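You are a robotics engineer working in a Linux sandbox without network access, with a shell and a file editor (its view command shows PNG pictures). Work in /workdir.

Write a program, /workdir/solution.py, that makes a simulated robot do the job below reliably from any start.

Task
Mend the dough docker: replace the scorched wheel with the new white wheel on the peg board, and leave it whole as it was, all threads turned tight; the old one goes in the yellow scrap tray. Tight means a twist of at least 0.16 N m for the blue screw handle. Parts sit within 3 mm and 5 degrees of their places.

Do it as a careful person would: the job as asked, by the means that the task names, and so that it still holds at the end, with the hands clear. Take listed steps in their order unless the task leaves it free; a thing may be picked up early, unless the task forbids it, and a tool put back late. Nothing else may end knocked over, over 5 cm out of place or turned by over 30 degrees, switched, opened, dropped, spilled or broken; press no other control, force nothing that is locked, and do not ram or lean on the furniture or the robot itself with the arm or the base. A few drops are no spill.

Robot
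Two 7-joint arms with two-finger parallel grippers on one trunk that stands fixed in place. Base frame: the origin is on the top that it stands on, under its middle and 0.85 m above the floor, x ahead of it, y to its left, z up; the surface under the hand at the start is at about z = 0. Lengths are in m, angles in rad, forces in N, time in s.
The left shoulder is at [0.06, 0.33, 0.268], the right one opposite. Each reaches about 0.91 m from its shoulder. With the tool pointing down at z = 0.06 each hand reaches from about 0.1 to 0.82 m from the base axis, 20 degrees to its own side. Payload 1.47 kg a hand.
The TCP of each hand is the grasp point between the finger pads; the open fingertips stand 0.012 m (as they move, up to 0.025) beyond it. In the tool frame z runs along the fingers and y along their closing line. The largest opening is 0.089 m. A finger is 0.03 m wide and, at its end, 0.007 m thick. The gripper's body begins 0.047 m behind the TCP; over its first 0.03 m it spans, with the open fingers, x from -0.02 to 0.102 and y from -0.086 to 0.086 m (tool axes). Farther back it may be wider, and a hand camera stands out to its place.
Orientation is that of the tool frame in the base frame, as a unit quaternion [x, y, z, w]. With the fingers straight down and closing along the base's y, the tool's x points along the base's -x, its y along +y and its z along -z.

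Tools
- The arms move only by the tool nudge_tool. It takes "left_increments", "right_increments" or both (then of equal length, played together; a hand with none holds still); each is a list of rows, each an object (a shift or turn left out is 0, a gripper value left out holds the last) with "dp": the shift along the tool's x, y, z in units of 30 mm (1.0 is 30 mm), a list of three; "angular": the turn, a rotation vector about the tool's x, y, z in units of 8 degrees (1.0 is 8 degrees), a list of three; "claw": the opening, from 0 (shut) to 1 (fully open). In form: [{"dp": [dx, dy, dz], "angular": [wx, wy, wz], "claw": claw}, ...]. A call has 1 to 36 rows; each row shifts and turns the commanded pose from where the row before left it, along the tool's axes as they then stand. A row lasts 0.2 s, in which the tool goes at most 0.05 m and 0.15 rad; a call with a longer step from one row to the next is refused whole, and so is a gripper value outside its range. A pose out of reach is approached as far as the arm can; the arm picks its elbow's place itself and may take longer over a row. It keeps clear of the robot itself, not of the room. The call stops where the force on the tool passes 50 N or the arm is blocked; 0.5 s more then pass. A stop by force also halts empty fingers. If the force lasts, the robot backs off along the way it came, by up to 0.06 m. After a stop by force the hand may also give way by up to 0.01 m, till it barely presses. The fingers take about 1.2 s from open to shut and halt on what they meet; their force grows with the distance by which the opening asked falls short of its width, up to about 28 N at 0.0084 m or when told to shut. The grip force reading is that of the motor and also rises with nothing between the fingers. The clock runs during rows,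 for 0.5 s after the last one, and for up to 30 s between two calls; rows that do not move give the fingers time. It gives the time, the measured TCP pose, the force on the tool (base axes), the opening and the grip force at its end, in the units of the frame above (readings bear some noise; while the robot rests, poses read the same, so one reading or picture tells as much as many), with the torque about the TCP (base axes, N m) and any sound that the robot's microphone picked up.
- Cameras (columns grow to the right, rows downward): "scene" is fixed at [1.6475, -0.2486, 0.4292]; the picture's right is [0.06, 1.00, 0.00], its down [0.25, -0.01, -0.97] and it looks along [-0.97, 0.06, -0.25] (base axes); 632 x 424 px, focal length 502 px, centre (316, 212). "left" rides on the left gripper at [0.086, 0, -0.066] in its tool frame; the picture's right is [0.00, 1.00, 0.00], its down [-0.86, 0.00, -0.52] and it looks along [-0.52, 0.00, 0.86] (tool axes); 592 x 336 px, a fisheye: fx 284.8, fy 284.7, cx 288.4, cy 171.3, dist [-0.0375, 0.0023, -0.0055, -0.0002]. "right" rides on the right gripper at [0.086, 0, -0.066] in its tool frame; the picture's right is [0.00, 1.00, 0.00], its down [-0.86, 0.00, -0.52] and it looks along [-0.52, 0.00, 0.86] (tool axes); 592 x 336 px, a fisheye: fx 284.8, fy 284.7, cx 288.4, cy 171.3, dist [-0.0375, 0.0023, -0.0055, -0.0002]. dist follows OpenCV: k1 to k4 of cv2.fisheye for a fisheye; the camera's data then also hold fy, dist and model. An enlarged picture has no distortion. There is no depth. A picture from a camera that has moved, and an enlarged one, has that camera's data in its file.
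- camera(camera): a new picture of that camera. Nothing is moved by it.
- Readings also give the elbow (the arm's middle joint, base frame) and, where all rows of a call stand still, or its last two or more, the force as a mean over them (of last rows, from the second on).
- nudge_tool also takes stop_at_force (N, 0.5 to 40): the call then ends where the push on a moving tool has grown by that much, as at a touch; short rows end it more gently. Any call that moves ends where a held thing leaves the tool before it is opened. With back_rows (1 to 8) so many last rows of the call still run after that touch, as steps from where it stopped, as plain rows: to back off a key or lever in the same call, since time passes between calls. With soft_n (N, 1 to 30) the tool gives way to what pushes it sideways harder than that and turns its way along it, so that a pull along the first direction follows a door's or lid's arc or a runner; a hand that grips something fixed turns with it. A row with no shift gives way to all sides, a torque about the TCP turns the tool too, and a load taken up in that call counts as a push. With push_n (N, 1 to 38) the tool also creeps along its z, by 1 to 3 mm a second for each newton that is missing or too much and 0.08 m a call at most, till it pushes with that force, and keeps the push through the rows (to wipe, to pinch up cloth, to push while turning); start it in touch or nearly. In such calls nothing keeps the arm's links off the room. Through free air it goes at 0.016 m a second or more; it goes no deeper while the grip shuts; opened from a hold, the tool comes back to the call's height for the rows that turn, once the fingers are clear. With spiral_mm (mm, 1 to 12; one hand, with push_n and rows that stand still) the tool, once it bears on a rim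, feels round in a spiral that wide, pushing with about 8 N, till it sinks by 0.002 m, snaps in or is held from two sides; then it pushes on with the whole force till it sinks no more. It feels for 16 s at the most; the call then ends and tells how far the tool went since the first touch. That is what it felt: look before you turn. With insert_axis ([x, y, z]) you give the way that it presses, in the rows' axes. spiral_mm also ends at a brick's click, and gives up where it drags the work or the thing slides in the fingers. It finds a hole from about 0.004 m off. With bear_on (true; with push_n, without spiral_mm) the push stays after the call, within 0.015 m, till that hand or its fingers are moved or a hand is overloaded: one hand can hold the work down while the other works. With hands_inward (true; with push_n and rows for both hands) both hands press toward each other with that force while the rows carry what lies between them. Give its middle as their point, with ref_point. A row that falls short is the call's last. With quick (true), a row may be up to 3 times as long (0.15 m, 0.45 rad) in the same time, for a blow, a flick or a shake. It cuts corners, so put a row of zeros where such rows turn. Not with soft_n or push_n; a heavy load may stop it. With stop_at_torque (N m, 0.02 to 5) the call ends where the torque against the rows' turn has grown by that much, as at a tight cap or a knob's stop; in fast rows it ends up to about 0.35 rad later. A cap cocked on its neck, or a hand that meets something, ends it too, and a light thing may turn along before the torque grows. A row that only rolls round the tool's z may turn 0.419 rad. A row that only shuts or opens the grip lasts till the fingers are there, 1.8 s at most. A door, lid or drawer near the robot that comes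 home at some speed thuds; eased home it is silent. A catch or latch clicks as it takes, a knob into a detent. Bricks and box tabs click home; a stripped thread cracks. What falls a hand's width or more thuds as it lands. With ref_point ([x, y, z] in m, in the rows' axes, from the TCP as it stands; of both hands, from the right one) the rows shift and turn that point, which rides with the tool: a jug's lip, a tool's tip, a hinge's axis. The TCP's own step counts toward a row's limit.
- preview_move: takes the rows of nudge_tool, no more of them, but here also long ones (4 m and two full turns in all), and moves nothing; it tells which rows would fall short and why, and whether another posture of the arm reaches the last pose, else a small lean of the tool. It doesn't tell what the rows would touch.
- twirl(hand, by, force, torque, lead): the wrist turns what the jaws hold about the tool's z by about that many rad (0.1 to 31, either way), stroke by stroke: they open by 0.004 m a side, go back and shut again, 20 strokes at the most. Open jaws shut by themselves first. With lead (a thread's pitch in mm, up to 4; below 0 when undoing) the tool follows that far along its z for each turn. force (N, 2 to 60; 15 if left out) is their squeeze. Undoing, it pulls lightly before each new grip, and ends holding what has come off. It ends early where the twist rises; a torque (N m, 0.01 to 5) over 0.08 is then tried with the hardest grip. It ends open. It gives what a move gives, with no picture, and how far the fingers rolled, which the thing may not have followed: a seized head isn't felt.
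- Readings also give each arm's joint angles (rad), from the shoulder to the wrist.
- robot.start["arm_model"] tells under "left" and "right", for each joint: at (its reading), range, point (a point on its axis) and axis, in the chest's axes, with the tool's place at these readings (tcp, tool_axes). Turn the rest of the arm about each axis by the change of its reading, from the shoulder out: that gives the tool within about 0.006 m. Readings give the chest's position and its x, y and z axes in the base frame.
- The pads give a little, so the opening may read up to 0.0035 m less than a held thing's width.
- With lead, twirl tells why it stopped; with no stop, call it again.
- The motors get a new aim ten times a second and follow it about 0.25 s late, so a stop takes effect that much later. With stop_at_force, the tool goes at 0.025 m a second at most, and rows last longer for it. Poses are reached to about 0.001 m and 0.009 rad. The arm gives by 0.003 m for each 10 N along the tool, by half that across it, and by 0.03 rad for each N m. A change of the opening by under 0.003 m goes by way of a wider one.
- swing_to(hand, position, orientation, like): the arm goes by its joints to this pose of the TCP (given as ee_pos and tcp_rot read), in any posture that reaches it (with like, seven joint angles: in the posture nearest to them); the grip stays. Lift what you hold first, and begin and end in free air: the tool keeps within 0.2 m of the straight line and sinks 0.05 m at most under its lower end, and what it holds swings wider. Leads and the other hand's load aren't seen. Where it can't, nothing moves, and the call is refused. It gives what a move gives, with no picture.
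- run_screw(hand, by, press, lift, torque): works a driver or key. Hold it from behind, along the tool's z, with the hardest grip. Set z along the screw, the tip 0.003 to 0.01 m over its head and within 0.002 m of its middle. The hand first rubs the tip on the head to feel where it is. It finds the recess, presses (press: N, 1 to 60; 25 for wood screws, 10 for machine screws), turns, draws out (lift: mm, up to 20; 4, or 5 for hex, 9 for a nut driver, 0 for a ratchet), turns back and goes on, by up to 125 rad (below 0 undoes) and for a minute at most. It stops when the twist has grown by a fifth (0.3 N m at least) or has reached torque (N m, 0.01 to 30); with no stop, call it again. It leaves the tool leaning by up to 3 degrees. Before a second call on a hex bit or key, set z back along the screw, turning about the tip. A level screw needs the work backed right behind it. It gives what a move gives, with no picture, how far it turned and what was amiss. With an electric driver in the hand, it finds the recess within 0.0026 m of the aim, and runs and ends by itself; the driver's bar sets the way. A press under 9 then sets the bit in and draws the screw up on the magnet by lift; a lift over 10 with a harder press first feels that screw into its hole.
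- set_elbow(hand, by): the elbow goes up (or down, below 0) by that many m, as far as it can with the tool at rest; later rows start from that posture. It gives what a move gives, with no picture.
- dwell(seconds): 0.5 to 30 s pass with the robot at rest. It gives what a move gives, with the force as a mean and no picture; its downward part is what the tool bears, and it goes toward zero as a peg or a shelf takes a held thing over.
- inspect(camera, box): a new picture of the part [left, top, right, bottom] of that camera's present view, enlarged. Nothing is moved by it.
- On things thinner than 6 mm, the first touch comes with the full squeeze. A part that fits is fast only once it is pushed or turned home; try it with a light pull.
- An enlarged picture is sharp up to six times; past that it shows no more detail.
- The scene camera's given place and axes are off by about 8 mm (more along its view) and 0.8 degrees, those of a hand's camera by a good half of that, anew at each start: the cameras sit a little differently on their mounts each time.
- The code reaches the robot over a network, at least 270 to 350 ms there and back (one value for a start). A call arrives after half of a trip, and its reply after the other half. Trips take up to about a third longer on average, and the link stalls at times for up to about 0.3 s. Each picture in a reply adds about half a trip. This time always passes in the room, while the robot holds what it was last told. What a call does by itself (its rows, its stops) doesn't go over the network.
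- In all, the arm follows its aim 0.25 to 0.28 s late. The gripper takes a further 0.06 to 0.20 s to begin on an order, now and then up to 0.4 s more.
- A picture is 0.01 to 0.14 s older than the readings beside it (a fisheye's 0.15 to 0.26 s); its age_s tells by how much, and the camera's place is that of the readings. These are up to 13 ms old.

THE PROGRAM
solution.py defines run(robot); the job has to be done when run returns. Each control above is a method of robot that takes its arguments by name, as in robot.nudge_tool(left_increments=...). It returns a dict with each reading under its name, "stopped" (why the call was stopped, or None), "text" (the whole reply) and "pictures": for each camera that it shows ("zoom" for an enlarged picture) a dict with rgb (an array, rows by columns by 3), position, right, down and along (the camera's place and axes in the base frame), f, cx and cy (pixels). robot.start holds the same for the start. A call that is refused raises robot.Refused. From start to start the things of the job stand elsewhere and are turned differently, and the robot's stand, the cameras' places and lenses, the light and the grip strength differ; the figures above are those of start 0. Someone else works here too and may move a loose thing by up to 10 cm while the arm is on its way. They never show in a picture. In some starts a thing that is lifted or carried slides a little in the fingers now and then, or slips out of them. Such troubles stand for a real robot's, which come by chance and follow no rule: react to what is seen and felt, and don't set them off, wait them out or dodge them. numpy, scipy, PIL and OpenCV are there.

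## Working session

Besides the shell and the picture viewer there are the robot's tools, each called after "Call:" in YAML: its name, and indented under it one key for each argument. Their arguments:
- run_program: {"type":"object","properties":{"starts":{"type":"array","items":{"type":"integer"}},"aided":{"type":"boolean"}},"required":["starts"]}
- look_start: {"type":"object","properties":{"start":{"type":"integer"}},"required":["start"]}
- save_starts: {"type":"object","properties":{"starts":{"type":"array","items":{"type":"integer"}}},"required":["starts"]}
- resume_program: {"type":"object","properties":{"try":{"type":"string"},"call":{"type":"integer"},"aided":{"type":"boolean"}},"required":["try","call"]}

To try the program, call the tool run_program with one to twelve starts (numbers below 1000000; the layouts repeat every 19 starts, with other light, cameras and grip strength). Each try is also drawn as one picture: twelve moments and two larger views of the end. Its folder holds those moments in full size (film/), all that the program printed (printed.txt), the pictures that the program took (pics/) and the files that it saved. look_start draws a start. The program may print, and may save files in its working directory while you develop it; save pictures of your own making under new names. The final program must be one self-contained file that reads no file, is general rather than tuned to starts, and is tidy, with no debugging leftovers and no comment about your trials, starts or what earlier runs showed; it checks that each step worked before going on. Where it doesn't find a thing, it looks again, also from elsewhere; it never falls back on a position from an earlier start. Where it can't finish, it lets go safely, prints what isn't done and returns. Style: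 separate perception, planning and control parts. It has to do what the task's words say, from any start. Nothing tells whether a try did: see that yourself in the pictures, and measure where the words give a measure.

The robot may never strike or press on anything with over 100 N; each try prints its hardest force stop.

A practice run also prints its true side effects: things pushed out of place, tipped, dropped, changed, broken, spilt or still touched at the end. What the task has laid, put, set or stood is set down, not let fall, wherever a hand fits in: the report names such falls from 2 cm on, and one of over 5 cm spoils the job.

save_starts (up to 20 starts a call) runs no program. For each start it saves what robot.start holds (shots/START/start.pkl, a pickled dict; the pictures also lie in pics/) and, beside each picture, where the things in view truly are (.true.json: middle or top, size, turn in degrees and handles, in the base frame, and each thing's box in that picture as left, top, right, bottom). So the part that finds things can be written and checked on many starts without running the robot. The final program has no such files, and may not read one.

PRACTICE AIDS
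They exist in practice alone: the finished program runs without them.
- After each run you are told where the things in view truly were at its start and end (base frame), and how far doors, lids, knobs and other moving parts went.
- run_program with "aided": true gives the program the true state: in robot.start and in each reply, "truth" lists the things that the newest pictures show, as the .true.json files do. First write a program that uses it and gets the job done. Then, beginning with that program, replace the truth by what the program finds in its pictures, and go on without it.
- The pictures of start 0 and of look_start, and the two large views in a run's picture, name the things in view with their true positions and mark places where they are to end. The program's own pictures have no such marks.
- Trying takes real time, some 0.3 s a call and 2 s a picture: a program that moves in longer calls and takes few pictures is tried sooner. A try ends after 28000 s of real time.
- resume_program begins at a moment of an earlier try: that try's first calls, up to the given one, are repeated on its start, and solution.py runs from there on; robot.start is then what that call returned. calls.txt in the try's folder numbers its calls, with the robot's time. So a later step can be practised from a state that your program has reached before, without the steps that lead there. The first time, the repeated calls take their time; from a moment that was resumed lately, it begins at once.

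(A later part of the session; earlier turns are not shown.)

```bash
cd /workdir; cat dev/src/c_planning.py
```

```text
# ======================================================================================================================
# Planning: where a hand is to be, and which way it gets there
# ======================================================================================================================

Load = namedtuple('Load', 'part pose')
HOVER = 0.075
SWING_HEIGHT = 0.43
NEAR, FAR = 0.11, 0.4
LEAST_PITCH = -66 * DEG
LOW = 0.01
AWKWARD = 4.0
WRIST, WRIST_REACH = np.array([0.0, 0.0, -0.27]), 0.72
ALL_ROUND = np.arange(24) * TURN / 24


class Linkage:
    """The joints of one arm."""

    def __init__(self, model, chest):
        self.at, self.limits = np.array(model['at']), np.array(model['range'])
        self.points, self.axes = chest.apply(np.array(model['point'])), unit(np.array(model['axis']) @ chest.R.T)
        self.tool = chest @ Pose(model['tcp'], np.array(model['tool_axes']).T)
        self.shoulder = self.points[0]
        self.sense = math.copysign(1, -self.axes[0, 2])
        self.resting = at_height(self.shoulder + [0.2, math.copysign(0.03, self.shoulder[1]), 0], SWING_HEIGHT)

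    def forward(self, joints):
        """The tool's pose, and a point on each joint's axis with that axis."""
        moved, points, axes = Pose.upright([0, 0, 0]), [], []
        for point, axis, turn in zip(self.points, self.axes, rotation(self.axes * (joints - self.at)[:, None])):
            points.append(moved.apply(point))
            axes.append(moved.R @ axis)
            moved = moved @ Pose(point - turn @ point, turn)
        return moved @ self.tool, np.array(points), np.array(axes)

    def bearing(self, point):
        return heading(point - self.shoulder)

    def twist(self, stance):
        """The last joint's angle in that stance, with the elbow up."""
        return wrap(self.sense * (stance.yaw - self.bearing(stance.p)) + math.pi)

    def yaw_for(self, point, twist):
        return self.bearing(point) + self.sense * (twist - math.pi)

    def solve(self, stance):
        """The joint angles for a stance with the elbow up, or None where it is out of easy reach."""
        goal, moving = stance.pose, [0, 1, 3, 4, 5, 6]
        joints = np.array([-self.sense * self.bearing(stance.p), 0.2, 0, 1.3, 0, 1.1, self.twist(stance)])
        for _ in range(25):
            tool, points, axes = self.forward(joints)
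            miss = np.concatenate([goal.p - tool.p, 0.3 * Rotation.from_matrix(goal.R @ tool.R.T).as_rotvec()])
            if np.linalg.norm(miss) < 0.001:
                easy = self.margins(joints).min() > 0.1 and joints[3] > 0.72
                return joints if easy else None
            slopes = np.hstack([np.cross(axes, tool.p - points), 0.3 * axes])[moving]
            change = np.linalg.solve(slopes @ slopes.T + 1e-4 * np.eye(6), slopes @ miss)
            joints[moving] += change / max(1.0, abs(change).max() / 0.4)
        return None

    def spare_reach(self, stance):
        return WRIST_REACH - np.linalg.norm(stance.pose.apply(WRIST) - self.shoulder)

    def margins(self, joints):
        return np.minimum(joints - self.limits[:, 0], self.limits[:, 1] - joints)

    def forearm(self, joints):
        elbow, wrist = self.forward(joints)[1][[3, 5]]
        return np.linspace(elbow, wrist, 8)


class Scene:
    """What is known to stand on the table."""

    def __init__(self, shoulders):
        self.table = TableMap()
        self.robot = [(0.0, 0.0, 0.06, 0.6)] + [(*shoulder[:2], 0.075, 0.33) for shoulder in shoulders]
        self.docker = self.tray = self.board = None
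        self.parts = []

    def posts(self, but=None):
        """Everything as upright cylinders: x, y, radius and top."""
        posts = list(self.robot)
        if self.docker is not None:
            tiers = [(0.058, 0.006), (0.036, 0.067), (0.029, 0.215), (0.017, STUD_TOP)]
            posts += [(*self.docker[:2], radius, top) for radius, top in tiers]
        if self.board is not None:
            posts += [(*self.board[:2], 0.052, 0.008), (*self.board[:2], 0.012, 0.036)]
        if self.tray is not None:
            rim = strung(contour(TRAY.corners, 10 * UP), 0.01)[0]
            posts += [(x, y, 0.005, TRAY.height) for x, y, _ in self.tray.apply(rim)]
        for part in self.parts:
            if part is not but and (part.loose or part.shape is HANDLE):
                corners = part.pose.apply(part.shape.corners)
                radius = max(part.shape.reach, level_distance(corners, part.pose.p).max())
                posts.append((*part.pose.p[:2], radius, corners[:, 2].max()))
        return np.array(posts)

    def on_docker(self, point):
        return self.docker is not None and level_distance(point, self.docker) < 0.025

    def headroom(self, stance):
        """How far above a stance the hand, with what it holds, is clear to come and go."""
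        return max(0.053, STUD_TOP + 0.046 - stance.p[2]) if self.on_docker(stance.p) else HOVER

    def in_tray(self, point):
        x, y, _ = self.tray.local(point)
        return abs(x) < TRAY.length / 2 and abs(y) < TRAY.radius

    def way_out(self, part):
        """A short shift that gives the fingers room round a part: to the tray's middle, or to the open table."""
        if self.in_tray(part.pose.p):
            return at_height(self.tray.p - part.pose.p, 0.0)
        places, room, _ = self.table.open_places()
        room = np.minimum(room, level_distance(places, self.docker) - 0.07)
        costs = level_distance(places, part.pose.p) + 10 * np.maximum(0, 0.05 - room)
        return 0.04 * unit(at_height(places[costs.argmin()] - part.pose.p, 0.0))


def gap(points, posts):
    """The least distance from the points to the posts; below 0 inside one."""
    aside = level_distance(points[:, None], posts[:, :2]) - posts[:, 2]
    above = points[:, None, 2] - posts[:, 3]
    outside = np.hypot(np.maximum(aside, 0), np.maximum(above, 0))
    return float(np.where(outside > 0, outside, np.maximum(aside, above)).min())


def load_points(load):
    shape = load.part.shape
    return load.pose.apply(np.vstack([shape.corners[::3], circle(shape.reach, 0.0, 12)]))


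def lowest_point(stance, opening, load):
    return stance.pose.apply(np.vstack([finger_points(opening), load_points(load)]))[:, 2].min()


def grip_opening(part):
    """How wide the jaws are opened to pass over a part."""
    return 2 * part.shape.reach + 0.013


def berth(part, other):
    """How far apart two parts have to stand for either to be gripped from all sides."""
    return 0.125 if HANDLE in (part.shape, other.shape) else 0.08


def firm_on_spikes(part, yaw):
    """Do jaws at that yaw meet a wheel's spikes equally far out on both sides, and opposite each other?"""
    tips = circle(part.shape.spike_tip, 0.0, SPIKES)[part.spikes] @ rotation((part.pose.yaw - yaw) * UP).T
    spans = [tips[side * tips[:, 1] > part.shape.width / 2 - 0.001, 0] for side in (1, -1)]
    return all(map(len, spans)) and min(map(max, spans)) - max(map(min, spans)) > -0.001


def upright_grasps(part):
    """Stances with their costs: the handle by its flats near the top, a ring with the fingertips near its foot."""
    shape, pose = part.shape, part.pose
    pitches = [0, 15, -15, 28, -28] if part.loose else [0] if shape is HANDLE else [0, 15]
    options = []
    for pitch in np.radians(pitches):
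        if shape is HANDLE:
            point, in_tool = pose.p + (shape.height / 2 - 0.012) * UP, np.zeros(3)
        else:
            aside = part.loose * np.clip(0.02 * pitch, -0.008, 0.008)
            lowest = shape.height / 2 - 0.002 - part.loose * (PAD - abs(aside)) * abs(math.sin(pitch))
            point, in_tool = pose.p, np.array([aside, 0, fingertip(shape.width) - lowest / math.cos(pitch)])
        for k, yaw in enumerate(pose.yaw + np.arange(0, TURN - 0.01, shape.period if shape is HANDLE else 15 * DEG)):
            cost = 5 * abs(pitch)
            if shape.spike_tip:
                cost += 0.6 * (k % 2 == (abs(pitch) > 20 * DEG)) + 3 * (not firm_on_spikes(part, yaw))
            options.append((Stance.holding(point, in_tool, yaw, pitch), cost))
    return options


def fallen_grasps(part):
    """Stances with their costs; the cheap ones are those from which a little pitching sets the part upright."""
    shape, axis = part.shape, part.pose.R[:, 2]
    point = part.pose.p + axis * max(0, shape.height / 2 - 0.02)
    options = []
    for way, pitch in itertools.product((axis, -axis), np.radians([30, 15, 0, -15, -30, -45])):
        room_below = (point[2] - 0.002 - PAD * abs(math.sin(pitch))) / math.cos(pitch)
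        depth = fingertip(shape.width) - np.clip(room_below, 0.001, 0.009)
        stance = Stance.holding(point, [0, 0, depth], heading(way), pitch)
        level = level_pitch(Load(part, stance.pose.inverse() @ part.pose))
        if shape is HANDLE:
            options.append((stance, abs(pitch) + AWKWARD * (not LEAST_PITCH < level < 0)))
        else:
            options.append((stance, 0.5 * abs(pitch) + abs(level)))
    return options


def level_pitch(load):
    """The pitch at which a held part is upright; of a ring's two faces either may be up."""
    x, _, z = -load.pose.R[:, 2]
    pitch = math.atan2(x, z)
    return pitch if load.part.shape is HANDLE else wrap(pitch + 12 * DEG, math.pi) - 12 * DEG


class Planner:
    """Chooses stances and routes for one arm, while the other one rests."""

    def __init__(self, linkage, other, scene):
        self.linkage, self.scene = linkage, scene
        self.other_arm = [(*other.shoulder[:2], 0.14, 0.8), (*other.resting[:2], 0.12, 0.8)]

    def posts(self, but=None):
        return np.vstack([self.scene.posts(but), self.other_arm])

    def choose(self, options, opening, twist, part=None):
        """The cheapest of the (stance, cost) options that is in reach and has room; or None.

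        The twist is that of the wrist now: less turning is better. The part is the one to be gripped or let go
        there, for which the hand has to come from above.
        """
        posts, fingers, ranked = self.posts(but=part), finger_points(opening), []
        for stance, cost in options:
            turned = self.linkage.twist(stance)
            if abs(turned) > 145 * DEG:
                continue
            if not (part and self.scene.on_docker(stance.p)):
                body, tips = stance.pose.apply(BODY_POINTS), stance.pose.apply(fingers)
                body_room = min(gap(body, posts), body[:, 2].min())
                if body_room < 0.004 or gap(tips, posts[posts[:, 3] > LOW]) < 0:
                    continue
                cost += 40 * max(0, 0.03 - body_room) + 100 * max(0, 0.008 - gap(tips, posts))
            ranked.append((cost + 0.1 * abs(turned - twist) + 0.5 * max(0, abs(turned) - 2), stance))
        for _, stance in sorted(ranked, key=lambda option: option[0]):
            above = stance.raised(self.scene.headroom(stance) if part else 0.0)
            joints = self.linkage.solve(stance)
            if joints is not None and self.linkage.solve(above) is not None:
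                forearm = self.linkage.forearm(joints)
                if (min(gap(forearm, posts[len(self.scene.robot):]), forearm[:, 2].min()) > 0.065
                        and gap(above.pose.apply(np.vstack([BODY_POINTS, fingers])), posts) > 0.002):
                    return stance
        return None

    def outlook(self, point, distance, twist, avoid=None):
        """A stance from which the camera sees the point, about that far beyond the fingers; not near the yaw avoid."""
        liked = -20 * DEG if distance > NEAR else 0.0
        options = [(Stance.holding(point, [0.062 - 0.36 * far, 0, far], yaw, pitch),
                    2 * abs(pitch - liked) + 12 * (far - distance))
                   for yaw in np.arange(0, TURN, 30 * DEG) for pitch in np.array([-20, 0, 20, 35]) * DEG
                   for far in (distance, distance + 0.08) if avoid is None or abs(wrap(yaw - avoid)) > 80 * DEG]
        posts, fingers = self.posts(), finger_points(WIDEST)
        options = [(stance, cost) for stance, cost in options if gap(stance.pose.apply(fingers), posts) > 0.03]
        return self.choose(options, WIDEST, twist)

    def grasp(self, part, twist):
        """A stance in which the jaws shut on the part as it is now, unlike those that have snagged; or None."""
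        options = [(stance, cost + AWKWARD * sum(abs(wrap(yaw - stance.yaw, math.pi)) < 25 * DEG for yaw in part.snags))
                   for stance, cost in (fallen_grasps if part.fallen else upright_grasps)(part)]
        return self.choose(options, grip_opening(part), twist, part)

    def dragging(self, part, way, twist):
        """A stance in which the shut jaws bear on top of the part and can go on by that way; or None."""
        top = at_height(part.pose.p, part.pose.apply(part.shape.corners)[:, 2].max())
        stances = [Stance.holding(top, [PAD * np.sign(pitch), 0, fingertip(0.0)], yaw, pitch)
                   for yaw in ALL_ROUND for pitch in np.radians([0, 15, -15, 30, -30, -45])]
        return self.choose([(stance, 5 * abs(stance.pitch)) for stance in stances
                            if self.linkage.spare_reach(replace(stance, p=stance.p + way)) > 0.005], 0.0, twist, part)

    def setting(self, load, point, twist, yaws, pitches):
        """A stance that holds the load at the point, at the first of the pitches or one close to it; or None."""
        options = []
        for yaw, pitch in itertools.product(yaws, pitches):
            stance = Stance.holding(point, load.pose.p, yaw, pitch)
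            sunk = max(0.0, -lowest_point(stance, load.part.shape.width, load))
            options.append((stance.raised(sunk), 5 * abs(pitch - pitches[0])))
        return self.choose(options, load.part.shape.width, twist, load.part)

    def laying(self, load, floor, twist, yaws=ALL_ROUND):
        """A stance that sets the load down at a point of a surface; or None.

        A ring that is let go askew tips flat. A handle that can't be stood up is laid down for a better grip.
        """
        level, shape = level_pitch(load), load.part.shape
        slant = (4 if shape is HANDLE else 45) * DEG
        liked = np.clip(np.clip(level, -28 * DEG, 28 * DEG), level - slant, level + slant)
        pitches = [pitch for pitch in liked + np.radians([0, -4, 8, -15, 15, 25])
                   if abs(pitch - level) < slant + 3 * DEG and LEAST_PITCH < pitch < 40 * DEG]
        if pitches:
            return self.setting(load, floor + shape.height / 2 * UP, twist, yaws, pitches)
        for yaw in self.linkage.yaw_for(floor, np.radians([90, -90, 60, -60, 120, -120, 30, -30])):
            stance = self.setting(load, floor + shape.width / 2 * UP, twist, [yaw], [wrap(level + TURN / 4, math.pi)])
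            if stance:
                grasps = fallen_grasps(replace(load.part, pose=stance.pose @ load.pose))
                if self.choose([g for g in grasps if g[1] < AWKWARD], grip_opening(load.part), twist, load.part):
                    return stance
        return None

    def seating(self, load, twist):
        """A stance that holds the load in its seat, with its spikes or flats as they were; or None."""
        part, level = load.part, level_pitch(load)
        if abs(level) > (6 if part.shape is HANDLE else 25) * DEG:
            return None
        held_yaw = (Stance(np.zeros(3), 0.0, level).pose @ load.pose).yaw
        period = part.shape.period
        yaws = part.seat.yaw - held_yaw + np.arange(0, TURN - 0.01, period) if period else ALL_ROUND
        return self.setting(load, part.seat.p, twist, yaws, [level])

    def scrapping(self, load, twist):
        """A stance that sets the load in the tray, if it can be with the hand's body on the robot's side."""
        tray = self.scene.tray
        bearing, floor = self.linkage.bearing(tray.p), at_height(tray.p, TRAY_FLOOR)
        return (self.laying(load, floor, twist, [bearing + wrap(tray.yaw - bearing, math.pi)])
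                or self.laying(load, floor, twist))

    def parking(self, load, twist, taker):
        """A free place on the table for the load, within the reach of the taker's arm too."""
        scene, part = self.scene, load.part
        places, room, inland = scene.table.open_places()
        tall = part.shape is HANDLE
        keep_off = [(scene.docker, 0.18 if tall else 0.14), (scene.board, 0.14 if tall else 0.11), (scene.tray.p, 0.14)]
        keep_off += [(post, 0.28 if post[1] else 0.18) for post in scene.robot]
        keep_off += [(other.pose.p, berth(part, other)) for other in scene.parts if other.loose and other is not part]
        crowding = np.max([0.045 - room] + [least - level_distance(places, p) for p, least in keep_off], axis=0)
        stretch = level_distance(places, taker.shoulder) - 0.55
        costs = (level_distance(places, scene.docker) - 0.8 * np.minimum(room, 0.1) - 2 * np.minimum(inland, 0.14)
                 + 2 * np.maximum(0, stretch) + 8 * np.maximum(0, crowding) + 200 * (room < 0.03))
        for _ in range(25):
            if len(costs) and costs.min() < 100:
                place = places[costs.argmin()]
                if self.laying(load, place, twist):
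                    return place
                costs[level_distance(places, place) < 0.04] = np.inf
        raise Failure(f'there is no free place for the {part.name}')

    def unwrapped(self, start, twist, goal):
        """The goal with the yaw that the wrist comes to without passing its end."""
        swing = wrap(self.linkage.bearing(goal.p) - self.linkage.bearing(start.p))
        rough = start.yaw + swing + self.linkage.sense * (self.linkage.twist(goal) - twist)
        return Stance(goal.p, rough + wrap(goal.yaw - rough), goal.pitch)

    def route(self, start, goal, opening, load):
        """The shortest way, as stances, that keeps the hand and its load off everything known; or None."""
        posts = self.posts(but=load and load.part)
        hand = np.vstack([BODY_POINTS, finger_points(opening)] + ([load_points(load)] if load else []))

        def room(stance):
            points = stance.pose.apply(hand)
            return min(gap(points, posts), points[:, 2].min(), 0.03 + 5 * self.linkage.spare_reach(stance))

        def narrowest(stances):
            legs = [(a, b, 1 + int(np.linalg.norm(b.p - a.p) / 0.02 + turn_between(a, b) / 0.2))
                    for a, b in zip(stances, stances[1:])]
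            return min(room(a.toward(b, (k + 1) / count)) for a, b, count in legs for k in range(count))

        enough, best = min(0.03, room(start), room(goal)) - 0.002, (-1.0, None)
        for routes in (routes_over(start, goal), routes_round(start, goal)):
            for stances in sorted(routes, key=lambda way: sum(np.linalg.norm(b.p - a.p) for a, b in zip(way, way[1:]))):
                clear = narrowest(stances)
                if clear > best[0] and all(self.in_reach(stance) for stance in stances[1:-1]):
                    best = (clear, stances)
                    if clear >= enough:
                        break
            if best[0] >= min(0.015, enough):
                break
        return best[1][1:] if best[0] >= min(0.005, enough) else None

    def in_reach(self, stance):
        """Can the arm reach the stance, leaving aside how the wrist is twisted?"""
        return any(self.linkage.solve(Stance(stance.p, stance.yaw + turn, stance.pitch)) is not None
                   for turn in (0, 0.3, -0.3))

    def perch(self, point, twist=-90 * DEG):
        """A stance high up and toward the point, where the arm can change its posture freely."""
        away = at_height(point - self.linkage.shoulder, 0.0)
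        p = at_height(self.linkage.shoulder + unit(away) * np.clip(np.linalg.norm(away), 0.3, 0.53), SWING_HEIGHT)
        return Stance(p, self.linkage.yaw_for(p, twist))

    def rest(self):
        """A stance beside the work, out of the other arm's way."""
        return Stance(self.linkage.resting, self.linkage.yaw_for(self.linkage.resting, -125 * DEG))


def turn_between(a, b):
    return math.hypot(b.yaw - a.yaw, b.pitch - a.pitch)


def via(start, goal, share, z, aside=0.0):
    between = start.toward(goal, share)
    return Stance(at_height(between.p + aside, z), between.yaw, between.pitch)


def routes_over(start, goal):
    heights = [z for z in (start.p[2], goal.p[2], 0.16, 0.23, 0.3, 0.36, 0.42) if z >= min(start.p[2], goal.p[2])]
    return [[start, goal]] + [[start, via(start, goal, up, z), via(start, goal, down, z), goal]
                              for z in heights for up in (0, 0.3, 0.5) for down in (1, 0.7, 0.5)]


def routes_round(start, goal):
    heights = itertools.product((start.p[2], 0.2, 0.33), (goal.p[2], 0.2, 0.33))
    return [[start, via(start, goal, 0, first, out * aside), via(start, goal, 1, last, back * aside), goal]
            for first, last in heights for aside in circle(0.14, 0.0, 8) for out, back in ((0, 1), (1, 0), (1, 1))]
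```

```bash
cd /workdir; cat dev/src/d_control.py
```

```text
# ======================================================================================================================
# Control: one arm, its jaws and its camera
# ======================================================================================================================

SHIFT_UNIT, TURN_UNIT, MOST_ROWS = 0.03, 8 * DEG, 36
STILL = [{}, {}]
WRIST_END = 160 * DEG
MOST_STROKES = 14
SNUG, TIGHT, FIRM, HARD = 0.13, 0.2, 0.255, 0.29


class Arm:
    """Plain moves and readings. Every move starts from the measured pose, so one that ends early leaves no error."""

    def __init__(self, robot, name):
        self.robot, self.name = robot, name
        self.load = None
        self.read(robot.start)
        self.lens = robot.start['pictures'][name]
        self.camera_error = np.zeros(6)
        self.mount = self.pose.inverse() @ Camera(self.lens, self.camera_error).given

    def read(self, reply):
        def reading(key):
            return np.array(reply[f'{self.name}_{key}'])

        self.pose = Pose(reading('ee_pos'), Rotation.from_quat(reading('tcp_rot')).as_matrix())
        self.stance = Stance.of(self.pose)
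        self.joints, self.opening = reading('joint angles'), float(reading('gripper_width'))
        self.force = reading('mean force' if f'{self.name}_mean force' in reply else 'contact_force')
        self.torque = reading('torque')
        if self.load and (self.opening < 0.55 * self.load.part.shape.width or 'left the tool' in str(reply['stopped'])):
            part, self.load = self.load.part, None
            part.pose = Pose.upright(at_height(self.pose.p, part.shape.height / 2))
            raise Lost(f'the {part.name} slipped out of the {self.name} hand')

    @property
    def twist(self):
        return self.joints[6]

    def play(self, rows, **stops):
        """Runs the rows; tells whether one of the stops that were asked for ended them."""
        for first in range(0, len(rows), MOST_ROWS):
            reply = self.robot.nudge_tool(**{f'{self.name}_increments': rows[first:first + MOST_ROWS]}, **stops)
            self.read(reply)
            if reply['stopped'] and (not stops or 'passed its limit' in reply['stopped']):
                raise Trouble(f'the {self.name} hand was stopped')
            if reply['stopped'] or any('out of reach' in key for key in reply):
                return bool(reply['stopped'])
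        return False

    def rows(self, poses):
        """The rows that take the tool from where it is through the poses."""
        steps = [a.inverse() @ b for a, b in zip([self.pose] + poses, poses)]
        return [{'dp': (step.p / SHIFT_UNIT).tolist(),
                 'angular': (Rotation.from_matrix(step.R).as_rotvec() / TURN_UNIT).tolist()} for step in steps]

    def glide(self, stances, step):
        """Rows along straight legs through the stances, with a pause at each corner."""
        poses = []
        for a, b in zip([self.stance] + stances, stances):
            count = math.ceil(max(np.linalg.norm(b.p - a.p) / step, turn_between(a, b) / 0.13))
            poses += [a.toward(b, (k + 1) / count).pose for k in range(count)] + [b.pose] * (b is not stances[-1])
        return self.rows(poses or [stances[-1].pose])

    @staticmethod
    def roll(turn, rise=0.0, step=0.4):
        """Rows that turn the upright tool anticlockwise, as seen from above, while it rises."""
        count = max(1, math.ceil(abs(turn) / step))
        return [{'dp': [0, 0, -rise / count / SHIFT_UNIT], 'angular': [0, 0, -turn / count / TURN_UNIT]}] * count

    def nearest(self, stance):
        return Stance(stance.p, self.stance.yaw + wrap(stance.yaw - self.stance.yaw), stance.pitch)

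    def is_at(self, stance, tolerance):
        return (np.linalg.norm(stance.p - self.pose.p) < tolerance
                and turn_between(self.stance, self.nearest(stance)) < 0.01 + 4 * tolerance)

    def follow(self, stances, step=0.035):
        self.play(self.glide(stances, step) + STILL)

    def settle(self, stance, tolerance=0.0006):
        """Goes straight to a stance close by and takes out what the arm's give leaves of the way."""
        for attempt in range(4):
            if self.is_at(stance, tolerance):
                return
            self.follow([self.stance.toward(self.nearest(stance), 0.8 if attempt else 1.0)], 0.02)
        if not self.is_at(stance, 0.003):
            raise Trouble(f'the {self.name} hand does not come to its place')

    def feel(self, stance, force, step):
        """Goes straight to a stance, step by step; tells whether a touch stopped the hand."""
        return self.play(self.glide([self.nearest(stance)], step), stop_at_force=force)

    def rise(self, by):
        self.follow([self.stance.raised(by)], 0.025)

    def swing(self, stance, joints):
        try:
            self.read(self.robot.swing_to(hand=self.name, position=stance.p.tolist(), like=joints.tolist(),
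                                          orientation=Rotation.from_matrix(stance.pose.R).as_quat().tolist()))
        except self.robot.Refused as refusal:
            raise Trouble(f'the {self.name} arm cannot change its posture') from refusal

    def weight(self):
        """The mean downward force on the resting tool."""
        self.play(STILL * 2)
        return -self.force[2]

    def open(self, opening):
        if self.load:
            self.load.part.pose, self.load = self.pose @ self.load.pose, None
        if abs(self.opening - opening) > 0.002:
            self.play([{'claw': min(1.0, opening / WIDEST)}])

    def grip(self, part):
        """Shuts the jaws on the part, where it was seen."""
        self.play([{'claw': 0.0}])
        narrowest = 2 * part.shape.radius if part.shape is SCORCHED else part.shape.width
        if not narrowest - 0.004 < self.opening < 2 * part.shape.reach + 0.002:
            raise Trouble(f'the jaws did not shut on the {part.name}')
        held = self.pose.inverse() @ part.pose
        self.load = Load(part, Pose(held.p * [1, 0, 1], held.R))

    def view(self):
        return View(self.robot.camera(camera=self.name)['pictures'][self.name], self.camera_error)

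    def close_view(self, shape, pose, margin):
        box = Camera(self.lens, self.camera_error, self.pose @ self.mount).box_round(shape, pose, margin)
        return View(self.robot.inspect(camera=self.name, box=box)['pictures']['zoom'], self.camera_error)


class Hand(Arm):
    """An arm with its planner: the checked moves that the job is made of."""

    def __init__(self, robot, name, planner):
        super().__init__(robot, name)
        self.planner, self.linkage, self.scene = planner, planner.linkage, planner.scene
        self.calibrated = False

    def travel(self, goal):
        """Goes to a stance by a free way; by way of a fresh posture where that fails or a joint nears its end."""
        for attempt in range(3):
            if self.is_at(goal, 0.012 if attempt else 0.004):
                return
            if attempt or self.linkage.margins(self.joints)[[0, 2, 4]].min() < 0.7:
                self.stretch(self.planner.perch(goal.p, self.linkage.twist(goal)))
            self.cross(self.planner.unwrapped(self.stance, self.twist, goal))
        if not self.is_at(goal, 0.012):
            raise Trouble(f'the {self.name} hand does not get to its place')

    def cross(self, goal):
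        route = self.planner.route(self.stance, goal, self.opening, self.load)
        if route:
            self.follow(route)

    def stretch(self, stance):
        """Rises clear of everything and swings to a high stance, with the elbow up."""
        if self.pose.p[2] < SWING_HEIGHT - 0.03:
            self.cross(Stance(self.planner.perch(self.pose.p).p, self.stance.yaw))
        if self.pose.p[2] < SWING_HEIGHT - 0.03:
            self.rise(SWING_HEIGHT - self.pose.p[2])
        if self.pose.p[2] < SWING_HEIGHT - 0.03:
            raise Trouble(f'the {self.name} hand cannot rise')
        self.swing(stance, self.linkage.solve(stance))

    def rest(self):
        if not self.is_at(self.planner.rest(), 0.03):
            self.stretch(self.planner.rest())

    def withdraw(self):
        self.rise(min(self.scene.headroom(self.stance), max(0.0, SWING_HEIGHT - self.pose.p[2])))

    def aim(self, plan, look):
        """Hovers over the stance that the plan gives, looks, and plans anew till the stance stays; gives it."""
        for attempt in range(4):
            stance = plan()
            if stance is None:
                raise Trouble(f'the {self.name} hand has no stance for that')
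            above = stance.raised(self.scene.headroom(stance))
            near = level_distance(above.p, self.pose.p) < 0.02 and turn_between(self.stance, self.nearest(above)) < 0.3
            if attempt and near:
                return stance
            self.travel(above)
            look()
        raise Trouble(f'the {self.name} hand finds no steady aim')

    def look(self, part, half=0.012):
        """Measures where a part is; tells how far that is from where it was thought to be."""
        found = see_again(self.close_view(part.shape, part.pose, half + 0.002), part, half, self.scene.docker)
        if found.quality < FAIR:
            raise Lost(f'the {part.name} is not where it was')
        moved, part.pose = np.linalg.norm(found.pose.p - part.pose.p), found.pose
        return moved

    def look_at_load(self):
        """Measures how the load sits in the jaws, since it may have slid."""
        part, held = self.load
        view = self.close_view(part.shape, self.pose @ held, 0.012)
        found = see_in_hand(view, part.shape, view.given @ self.mount.inverse(), held)
        if found.quality > FAIR:
            self.load = Load(part, found.pose)

    def look_before_grip(self, part):
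        self.look(part)
        if part.fallen and part.shape is HANDLE:
            part.pose = with_hole_down(self.close_view(HANDLE, part.pose, 0.005), part.pose)

    def take(self, part):
        """Grips a part and lifts it clear; the handle is unscrewed for that."""
        self.open(grip_opening(part))
        stance = self.aim(lambda: self.planner.grasp(part, self.twist), lambda: self.look_before_grip(part))
        clear = stance.raised(self.scene.headroom(stance))
        self.settle(clear, 0.002)
        if self.feel(stance, 6, 0.005):
            if self.pose.p[2] > stance.p[2] + 0.005:
                part.snags += (stance.yaw,)
                raise Trouble(f'the fingers met something on their way to the {part.name}')
            stance = stance.raised(self.pose.p[2] + 0.0005 - stance.p[2])
        self.settle(stance)
        if part.loose and self.look(part, 0.006) > 0.003:
            raise Trouble(f'the {part.name} has moved')
        self.grip(part)
        if part.shape is HANDLE and not part.loose:
            self.unscrew()
        start = self.stance
        if self.feel(start.raised(clear.p[2] - start.p[2]), 6, 0.005):
            self.follow([start], 0.005)
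            self.open(grip_opening(part))
            raise Trouble(f'the {part.name} is stuck')
        part.loose, part.snags = True, ()

    def drag(self, part, way):
        """Slides a part along, with the tips of the shut jaws on top of it."""
        self.open(0.0)
        stance = self.aim(lambda: self.planner.dragging(part, way, self.twist), lambda: self.look(part))
        self.settle(stance.raised(0.02), 0.002)
        if not self.feel(stance.raised(-0.015), 3, 0.002) or self.pose.p[2] > stance.p[2] + 0.008:
            raise Trouble(f'the fingers do not come to bear on the {part.name}')
        self.play(STILL + self.glide([replace(self.stance, p=self.pose.p + way)], 0.002) + STILL, push_n=3)
        part.pose = Pose(part.pose.p + way, part.pose.R)
        self.withdraw()

    def lower(self, stance, gap_above, leeway):
        """Comes down from a little above a stance till the load bears on something, at most the leeway too high."""
        self.settle(stance.raised(gap_above))
        if not (self.feel(stance.raised(0.006), 6, 0.004) or self.feel(stance.raised(-0.007), 3, 0.0012)):
            raise Trouble(f'the {self.load.part.name} does not come to rest')
        if self.pose.p[2] - stance.p[2] > leeway:
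            raise Trouble(f'the {self.load.part.name} has met something on its way down')

    def release(self, opening=None):
        self.open(opening or grip_opening(self.load.part))
        self.withdraw()

    def put_down(self):
        """Lowers the load straight down, on whatever is there, and lets go."""
        self.feel(self.stance.raised(-self.pose.p[2]), 4, 0.005)
        self.release()

    def sees_bare_table(self, place):
        screens = np.split(finger_points(self.opening), 2) + [load_points(self.load)]
        return is_bare_round(self.view(), place, [self.pose.apply(corners) for corners in screens])

    def free_turn(self, way):
        """How far the wrist can still turn anticlockwise (way 1) or clockwise (way -1)."""
        return WRIST_END - way * self.linkage.sense * self.twist

    def stroke(self, rows, **stops):
        """Turns the handle; tells by how much, and whether a stop ended it."""
        before = self.twist
        stopped = self.play(rows, **stops)
        return abs(self.twist - before), stopped

    def regrip(self, way):
        """Lets go of the handle, winds the wrist back by whole flats and grips again, on the docker's axis."""
        handle, height = self.load.part, self.pose.p[2]
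        self.open(grip_opening(handle))
        self.play(self.roll(-way * (self.free_turn(-way) // HANDLE.period) * HANDLE.period))
        self.settle(Stance(at_height(self.scene.docker, height), self.stance.yaw), 0.0012)
        self.grip(handle)

    def is_held_down(self):
        """Tries the load with a light pull."""
        start = self.stance
        held = self.feel(start.raised(0.007), 3, 0.001) or self.weight() > 2.2
        if held:
            self.follow([start], 0.002)
        return held

    def unscrew(self):
        """Turns the handle off. One that has only just caught the thread binds, so it is first turned on a little."""
        handle, to_go = self.load.part, (THREAD_TURNS - 0.5) * TURN
        if handle.pose.p[2] - handle.seat.p[2] > THREAD_TURNS * THREAD_PITCH / 2:
            self.regrip(-1)
            to_go = self.stroke(self.roll(-TURN / 2, -THREAD_PITCH / 2), stop_at_torque=SNUG)[0] / 2
        for _ in range(MOST_STROKES):
            turn = self.free_turn(1)
            to_go -= self.stroke(self.roll(turn, THREAD_PITCH * turn / TURN))[0]
            if to_go < 0 and not self.is_held_down():
                return
            self.regrip(1)
        self.release()
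        raise Failure('the handle does not come off')

    def start_thread(self):
        """The first stroke goes about the docker's axis, however the handle sits in the jaws."""
        axis, turn = self.scene.docker, -self.free_turn(-1)
        angles = np.linspace(0, turn, 1 + math.ceil(abs(turn) / 0.14))[1:]
        tool = Pose.upright(axis).inverse() @ self.pose
        poses = [Pose.upright(axis + (THREAD_PITCH * angle / TURN - 0.001) * UP, angle) @ tool for angle in angles]
        return self.stroke(self.rows(poses), stop_at_torque=2 * SNUG)[0]

    def screw(self):
        """Turns the handle on: briskly for most of the thread, then slowly till it is snug, then tight."""
        turned = self.start_thread()
        self.regrip(-1)
        for _ in range(MOST_STROKES):
            brisk = min(self.free_turn(-1), (THREAD_TURNS - 0.25) * TURN - turned)
            turn, step = (brisk, 0.4) if brisk > 0.2 else (self.free_turn(-1) - 25 * DEG, 5 * DEG)
            done, snug = self.stroke(self.roll(-turn, -THREAD_PITCH * turn / TURN, step), stop_at_torque=SNUG)
            turned += done
            if snug and turned > (THREAD_TURNS - 1) * TURN and self.tighten():
                return
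            if snug or self.free_turn(-1) < 45 * DEG:
                self.regrip(-1)
        self.release()
        raise Lost('the handle does not come tight')

    def tighten(self):
        """Turns on in small steps till it feels firm; tells whether the twist then is well above what is asked."""
        twists = [0.0, 0.0]
        for _ in range(12):
            self.play(self.roll(-2 * DEG) + STILL)
            twists.append(self.torque[2])
            if twists[-1] > HARD or np.median(twists[-3:]) > FIRM:
                return True
        return min(twists[-3:]) > TIGHT
```

```bash
cd /workdir; cat dev/src/e_job.py
```

```text
# ======================================================================================================================
# The job
# ======================================================================================================================

WORK_MIDDLE, WORK_HALF = np.array([0.5, 0.0, 0.0]), 0.42
SURVEY_POINTS = [np.array([x, y, 0.0]) for y in (0.0, 0.25, -0.25) for x in (0.55, 0.3)]
SEARCH_OFFSETS = [np.zeros(3)] + list(circle(0.22, 0.0, 5))
ATTEMPTS = 10


class Job:
    """The main hand takes the docker apart and builds it up again; the one nearer the tray takes the scrap there."""

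    def __init__(self, robot):
        start = robot.start
        chest = Pose(start['chest position'], np.array(start['chest axes']).T)
        left, right = (Linkage(start['arm_model'][name], chest) for name in ('left', 'right'))
        self.scene = Scene([left.shoulder, right.shoulder])
        self.hands = [Hand(robot, 'left', Planner(left, right, self.scene)),
                      Hand(robot, 'right', Planner(right, left, self.scene))]
        self.views = [View(start['pictures'][hand.name], hand.camera_error) for hand in self.hands]
        self.main = self.second = self.active = self.new_wheel = None
        self.stack, self.parked = [], []

    # ---- the steps ----

    def survey(self):
        scene = self.scene
        scene.tray = next(self.finds(TRAY, TRAY.height / 2, SURE))
        self.hands.sort(key=lambda hand: -level_distance(hand.linkage.shoulder, scene.tray.p))
        self.main, self.second = self.hands
        for rough in self.finds(HANDLE, HANDLE_HEIGHT, FAIR):
            if self.measure_docker(rough):
                break
        self.views = list(self.wide_views([at_height(0.6 * scene.docker, 0.0)]))
        self.new_wheel = Part(WHEEL, next(self.finds(WHEEL, PEG_HEIGHT, CLEAR)), loose=True)
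        scene.parts.append(self.new_wheel)
        scene.board = self.new_wheel.pose.p

    def take_apart(self):
        while self.stack:
            part = self.stack[-1]
            if part.shape is WHEEL:
                self.retry(part, lambda: self.examine(part))
            if part.shape is SCORCHED:
                return
            self.move(part, self.main)
            self.parked.append(self.stack.pop())
        raise Failure('the scorched wheel lies deeper than the fingers reach')

    def scrap_old_wheel(self):
        self.move(self.stack[-1], self.second, self.put_in_tray)
        self.new_wheel.seat = self.stack.pop().seat

    def build_up(self):
        for part in [self.new_wheel] + self.parked[:0:-1]:
            self.move(part, self.main, self.put_on_spindle)
            self.stack.append(part)

    def screw_tight(self):
        self.move(self.parked[0], self.main, self.put_on_spindle)

    def let_go(self):
        """Leaves both hands empty and out of the way."""
        for hand in sorted(self.hands, key=lambda hand: hand is not self.active):
            for step in (lambda: hand.load and self.park(hand, hand), lambda: hand.load and hand.put_down(),
                         lambda: hand.load or hand.rest()):
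                try:
                    step()
                except (Trouble, Failure) as trouble:
                    print(f'While letting go: {trouble}.')

    # ---- finding things ----

    def call(self, hand):
        """Makes way for a hand to work. Its camera is first set right on the stack, which the other has measured."""
        if hand is not self.active:
            self.hands[hand is self.hands[0]].rest()
            self.active = hand
            hand.stretch(hand.planner.perch(WORK_MIDDLE))
        if self.main and self.main.calibrated and not hand.calibrated:
            top = next(part for part in self.stack[::-1] if not part.loose)
            self.calibrate(hand, top)
        return hand

    def calibrate(self, hand, part):
        yaw = None
        for _ in range(2):
            stance = hand.planner.outlook(part.pose.p, NEAR, hand.twist, avoid=yaw)
            if stance:
                hand.travel(stance)
                view = hand.close_view(part.shape, part.pose, 0.018)
                found, error = calibrated([view], part.shape, part.pose, np.zeros(6))
                if found.quality > FAIR:
                    hand.camera_error, hand.calibrated = error, True
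                    return
                yaw = stance.yaw
        raise Trouble(f'the {hand.name} camera does not show the {part.name}')

    def look_from(self, point, distance, avoid=None):
        """Brings a camera to bear on the point; gives its hand, or None."""
        for hand in sorted(self.hands, key=lambda hand: hand is not self.active):
            stance = hand.planner.outlook(point, distance, hand.twist, avoid)
            if stance:
                try:
                    self.call(hand).travel(stance)
                    return hand
                except Lost:
                    raise
                except Trouble as trouble:
                    print(f'Looking from elsewhere: {trouble}.')
                    self.active.withdraw()
        return None

    def looks(self, point, distance):
        """Brings a camera to bear on the point from one side, then from another; gives its hand each time."""
        hand = None
        for _ in range(2):
            hand = self.look_from(point, distance, hand and hand.stance.yaw)
            if not hand:
                return
            yield hand

    def wide_views(self, points):
        """Pictures of the table round each point."""
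        for point in points:
            for hand in self.looks(point, FAR):
                view = hand.view()
                self.scene.table.add(view)
                yield view

    def finds(self, shape, height, quality):
        """Poses of things like that at that height: in the pictures at hand, then in new ones from all over."""
        for view in itertools.chain(self.views, self.wide_views(SURVEY_POINTS)):
            for found in see_upright(view, shape, at_height(WORK_MIDDLE, height), WORK_HALF)[:2]:
                if found.quality > quality:
                    yield found.pose
        raise Failure(f'the {shape.name} is nowhere to be seen')

    def measure_docker(self, rough):
        """Looks at the handle from four sides, which gives both the docker's axis and the error of the camera."""
        scene, hand = self.scene, self.call(self.main)
        scene.docker, scene.parts = rough.p, [Part(HANDLE, rough)]
        above = rough.p + (HANDLE.height / 2 + 0.042) * UP
        stance = Stance(above, hand.linkage.yaw_for(above, 135 * DEG * hand.linkage.sense))
        if hand.linkage.solve(stance) is None:
            return False
        hand.travel(stance)
        views = [hand.close_view(HANDLE, rough, 0.018)]
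        for _ in range(3):
            hand.play(hand.roll(-TURN / 4) + STILL)
            views.append(hand.close_view(HANDLE, rough, 0.018))
        rough = Pose.upright(at_height(rough.p, HANDLE_HEIGHT))
        found, error = calibrated(views, HANDLE, rough, [0.02, 0.02, 0, 0.005, 0.005, 0.2])
        if found.quality < FAIR:
            return False
        hand.camera_error, hand.calibrated, scene.docker = error, True, found.pose.p
        for shape, height in STACK[::-1] + ((HANDLE, HANDLE_HEIGHT),):
            seat = Pose.upright(at_height(scene.docker, height), found.pose.yaw)
            self.stack.append(Part(shape, seat, seat))
        scene.parts = list(self.stack)
        return True

    def examine(self, wheel):
        """Tells whether the wheel on top of the stack is the scorched one, and notes how its spikes stand."""
        hand = self.call(self.main)
        hand.open(grip_opening(wheel))
        hand.aim(lambda: hand.planner.grasp(wheel, hand.twist), lambda: None)
        view, height = hand.close_view(WHEEL, wheel.seat, 0.008), wheel.seat.p[2]
        found, shape = max(((see_on_spindle(view, shape, self.scene.docker, height - 0.002, height + 0.002), shape)
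                            for shape in (WHEEL, SCORCHED)), key=lambda pair: pair[0].quality)
        if found.quality < FAIR:
            raise Trouble('there is no wheel on top of the stack')
        wheel.shape = shape
        wheel.pose = wheel.seat = Pose(wheel.seat.p, found.pose.R)
        if shape is SCORCHED:
            wheel.spikes = spikes_present(view, shape, found.pose)

    def find_tray(self, hand):
        """Looks at the tray below the hand; if it isn't there, looks for it all over."""
        view, old = hand.view(), self.scene.tray
        found = best_of(sightings(view, TRAY, [old], 0.02, [0.004, 0.004, 0.002, 0, 0, 0.05]), old)
        if found.quality < FAIR:
            found = best_of(see_upright(view, TRAY, old.p, 0.14), old)
            if found.quality < CLEAR:
                self.views = []
                found = Sighting(next(self.finds(TRAY, TRAY.height / 2, SURE)), SURE)
                self.call(hand)
        self.scene.tray = found.pose

    def search(self, part):
        """Finds a part that isn't where it was thought to be: on the spindle, or else on the table."""
        last, shape = part.pose.p, part.shape
        if part.seat and level_distance(last, self.scene.docker) < 0.04 and self.is_on_spindle(part):
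            return
        part.loose, part.pose = True, Pose.upright(at_height(last, shape.height / 2))
        others = [other.pose.p for other in self.scene.parts if other.loose and other is not part]
        below = [part.pose.p]
        for view in self.wide_views([at_height(last, 0.0) + offset for offset in SEARCH_OFFSETS]):
            seen = [found.pose.p for found in see_dropped(view, shape, last, 0.42) if found.quality > FAINT]
            suspects = []
            for point in seen[:1] + below + seen[1:]:
                if self.scene.table.holds(point) and all(level_distance(point, p) > 0.025 for p in others + suspects):
                    suspects.append(point)
            if any(self.is_at_point(part, point) for point in suspects[:3]):
                return
            below = []
        raise Failure(f'the {part.name} is nowhere to be seen')

    def is_on_spindle(self, part):
        low, high = part.seat.p[2] - 0.002, STUD_TOP + part.shape.height / 2
        for hand in self.looks(part.seat.p, NEAR):
            found = see_on_spindle(hand.close_view(part.shape, part.seat, 0.03), part.shape, part.seat.p, low, high)
            if found.quality > FAIR:
                part.pose, part.loose = found.pose, False
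                return True
        return False

    def is_at_point(self, part, point):
        """Has a close look at what may be the part."""
        shape, before = part.shape, part.pose
        part.pose = Pose.upright(point)
        hand = self.look_from(point, NEAR)
        part.pose = before
        if hand:
            view = hand.close_view(shape, Pose.upright(point), 0.035)
            pose, quality = see_any_way(view, shape, point, 0.02)
            if quality > CLEAR and (not shape.bore or pose.tilt > 0.5 or shows_hole(view, shape, pose)):
                part.pose = pose
                if shape is SCORCHED:
                    part.spikes = spikes_present(view, shape, pose)
                if shape.bore and not part.fallen and pose.p[2] > PEG_HEIGHT - 0.005:
                    self.scene.board = pose.p
                if level_distance(pose.p, self.scene.tray.p) < 0.12:
                    self.find_tray(hand)
                return True
        return False

    # ---- moving parts ----

    def retry(self, part, attempt):
        """Repeats an attempt with a part till it ends without trouble; after each trouble the hand gets clear."""
        trouble = None
        for _ in range(ATTEMPTS):
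            try:
                if trouble:
                    self.recover(part, trouble)
                return attempt()
            except Trouble as error:
                trouble = error
                print(f'Trying again: {trouble}.')
        raise Failure(f'the {part.name} gives too much trouble')

    def recover(self, part, trouble):
        hand = self.active
        if not hand.load:
            hand.open(max(hand.opening, grip_opening(part)))
        hand.withdraw()
        if isinstance(trouble, Lost):
            self.search(part)

    def move(self, part, hand, deliver=None):
        """Has the hand deliver the part, or park it.

        A part that is still held after a trouble, or that only the other hand reaches, is parked and gripped afresh.
        """
        def attempt():
            for _ in range(5):
                if not self.active.load:
                    fallen, taker = part.fallen, self.taker(part, hand)
                    if not taker or len(part.snags) > 1:
                        self.make_room(part)
                        continue
                    self.call(taker).take(part)
                    if deliver and taker is hand and not fallen:
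                        return deliver(hand)
                self.park(self.active, hand)
                if not deliver and not part.fallen:
                    return None
            raise Trouble(f'the {part.name} does not come within reach')

        self.retry(part, attempt)

    def taker(self, part, liked):
        """A hand that can grip the part, the liked one if it can; or None."""
        return next((hand for hand in (liked, *self.hands) if hand.planner.grasp(part, hand.twist)), None)

    def make_room(self, part):
        """For a part that the jaws don't get round: parks its loose neighbour, or drags it to where there is room."""
        scene, part.snags = self.scene, ()
        for other in scene.parts:
            near = other is not part and level_distance(other.pose.p, part.pose.p) < 0.9 * berth(part, other)
            if near and other.loose and not scene.in_tray(other.pose.p) and self.taker(other, self.main):
                return self.move(other, self.main)
        if part.loose and level_distance(part.pose.p, scene.board) > 0.01:
            way = scene.way_out(part)
            for hand in (self.active, *self.hands):
                if hand.planner.dragging(part, way, hand.twist):
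                    self.call(hand).drag(part, way)
                    return self.is_at_point(part, part.pose.p) or self.search(part)
        if not self.taker(part, self.main):
            raise Failure(f'neither hand can grip the {part.name}')

    def park(self, hand, taker):
        """Sets the load down on a bare place of the table."""
        part, table = hand.load.part, self.scene.table
        for attempt in range(3):
            place = hand.planner.parking(hand.load, hand.twist, taker.linkage)
            stance = hand.aim(lambda: hand.planner.laying(hand.load, place, hand.twist), hand.look_at_load)
            if hand.sees_bare_table(place):
                break
            table.block(place, 0.04)
        hand.lower(stance, 0.025, 0.012)
        hand.release()
        part.come_to_rest(0.0)
        hand.look(part)

    def put_in_tray(self, hand):
        def look():
            hand.rise(0.04)
            self.find_tray(hand)
            hand.look_at_load()

        part = hand.load.part
        hand.lower(hand.aim(lambda: hand.planner.scrapping(hand.load, hand.twist), look), 0.035, 0.012)
        hand.release(hand.opening + 0.007)
        part.come_to_rest(TRAY_FLOOR)
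        hand.look(part)
        hand.rise(0.04)
        self.find_tray(hand)
        if not self.scene.in_tray(part.pose.p):
            raise Trouble(f'the {part.name} is not in the tray')

    def put_on_spindle(self, hand):
        """Slides a ring down into its seat, or screws the handle tight; then looks whether it sits right."""
        part = hand.load.part
        handle, foot = part.shape is HANDLE, part.seat.p[2] - part.shape.height / 2
        stance = hand.aim(lambda: hand.planner.seating(hand.load, 2 * hand.linkage.sense if handle else hand.twist),
                          hand.look_at_load)
        if handle:
            thread = THREAD_TURNS * THREAD_PITCH
            hand.lower(stance.raised(thread), STUD_TOP + 0.008 - foot - thread, 0.0035)
            part.loose = False
            hand.screw()
        else:
            hand.lower(stance, STUD_TOP + 0.008 - foot, SHOULDER - 0.003 - foot)
        hand.release()
        part.loose, part.pose = False, part.seat
        hand.look(part, 0.006)
        askew = part.shape.spike_tip and abs(part.pose.yaw - part.seat.yaw) > 4 * DEG
        if askew or abs(part.pose.p[2] - part.seat.p[2]) > 0.002:
            raise Trouble(f'the {part.name} does not sit right')


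def run(robot):
    job = Job(robot)
    steps = [('finding the docker, the tray and the new wheel', job.survey),
             ('taking off the parts above the scorched wheel', job.take_apart),
             ('putting the scorched wheel in the tray', job.scrap_old_wheel),
             ('putting the new wheel and the other rings on', job.build_up),
             ('screwing the handle tight', job.screw_tight)]
    try:
        while steps:
            steps[0][1]()
            del steps[0]
        print('The docker is mended.')
    except (Trouble, Failure, robot.Refused) as reason:
        print(f'Stopped: {reason}. Not done: ' + '; '.join(name for name, _ in steps) + '.')
    job.let_go()
```

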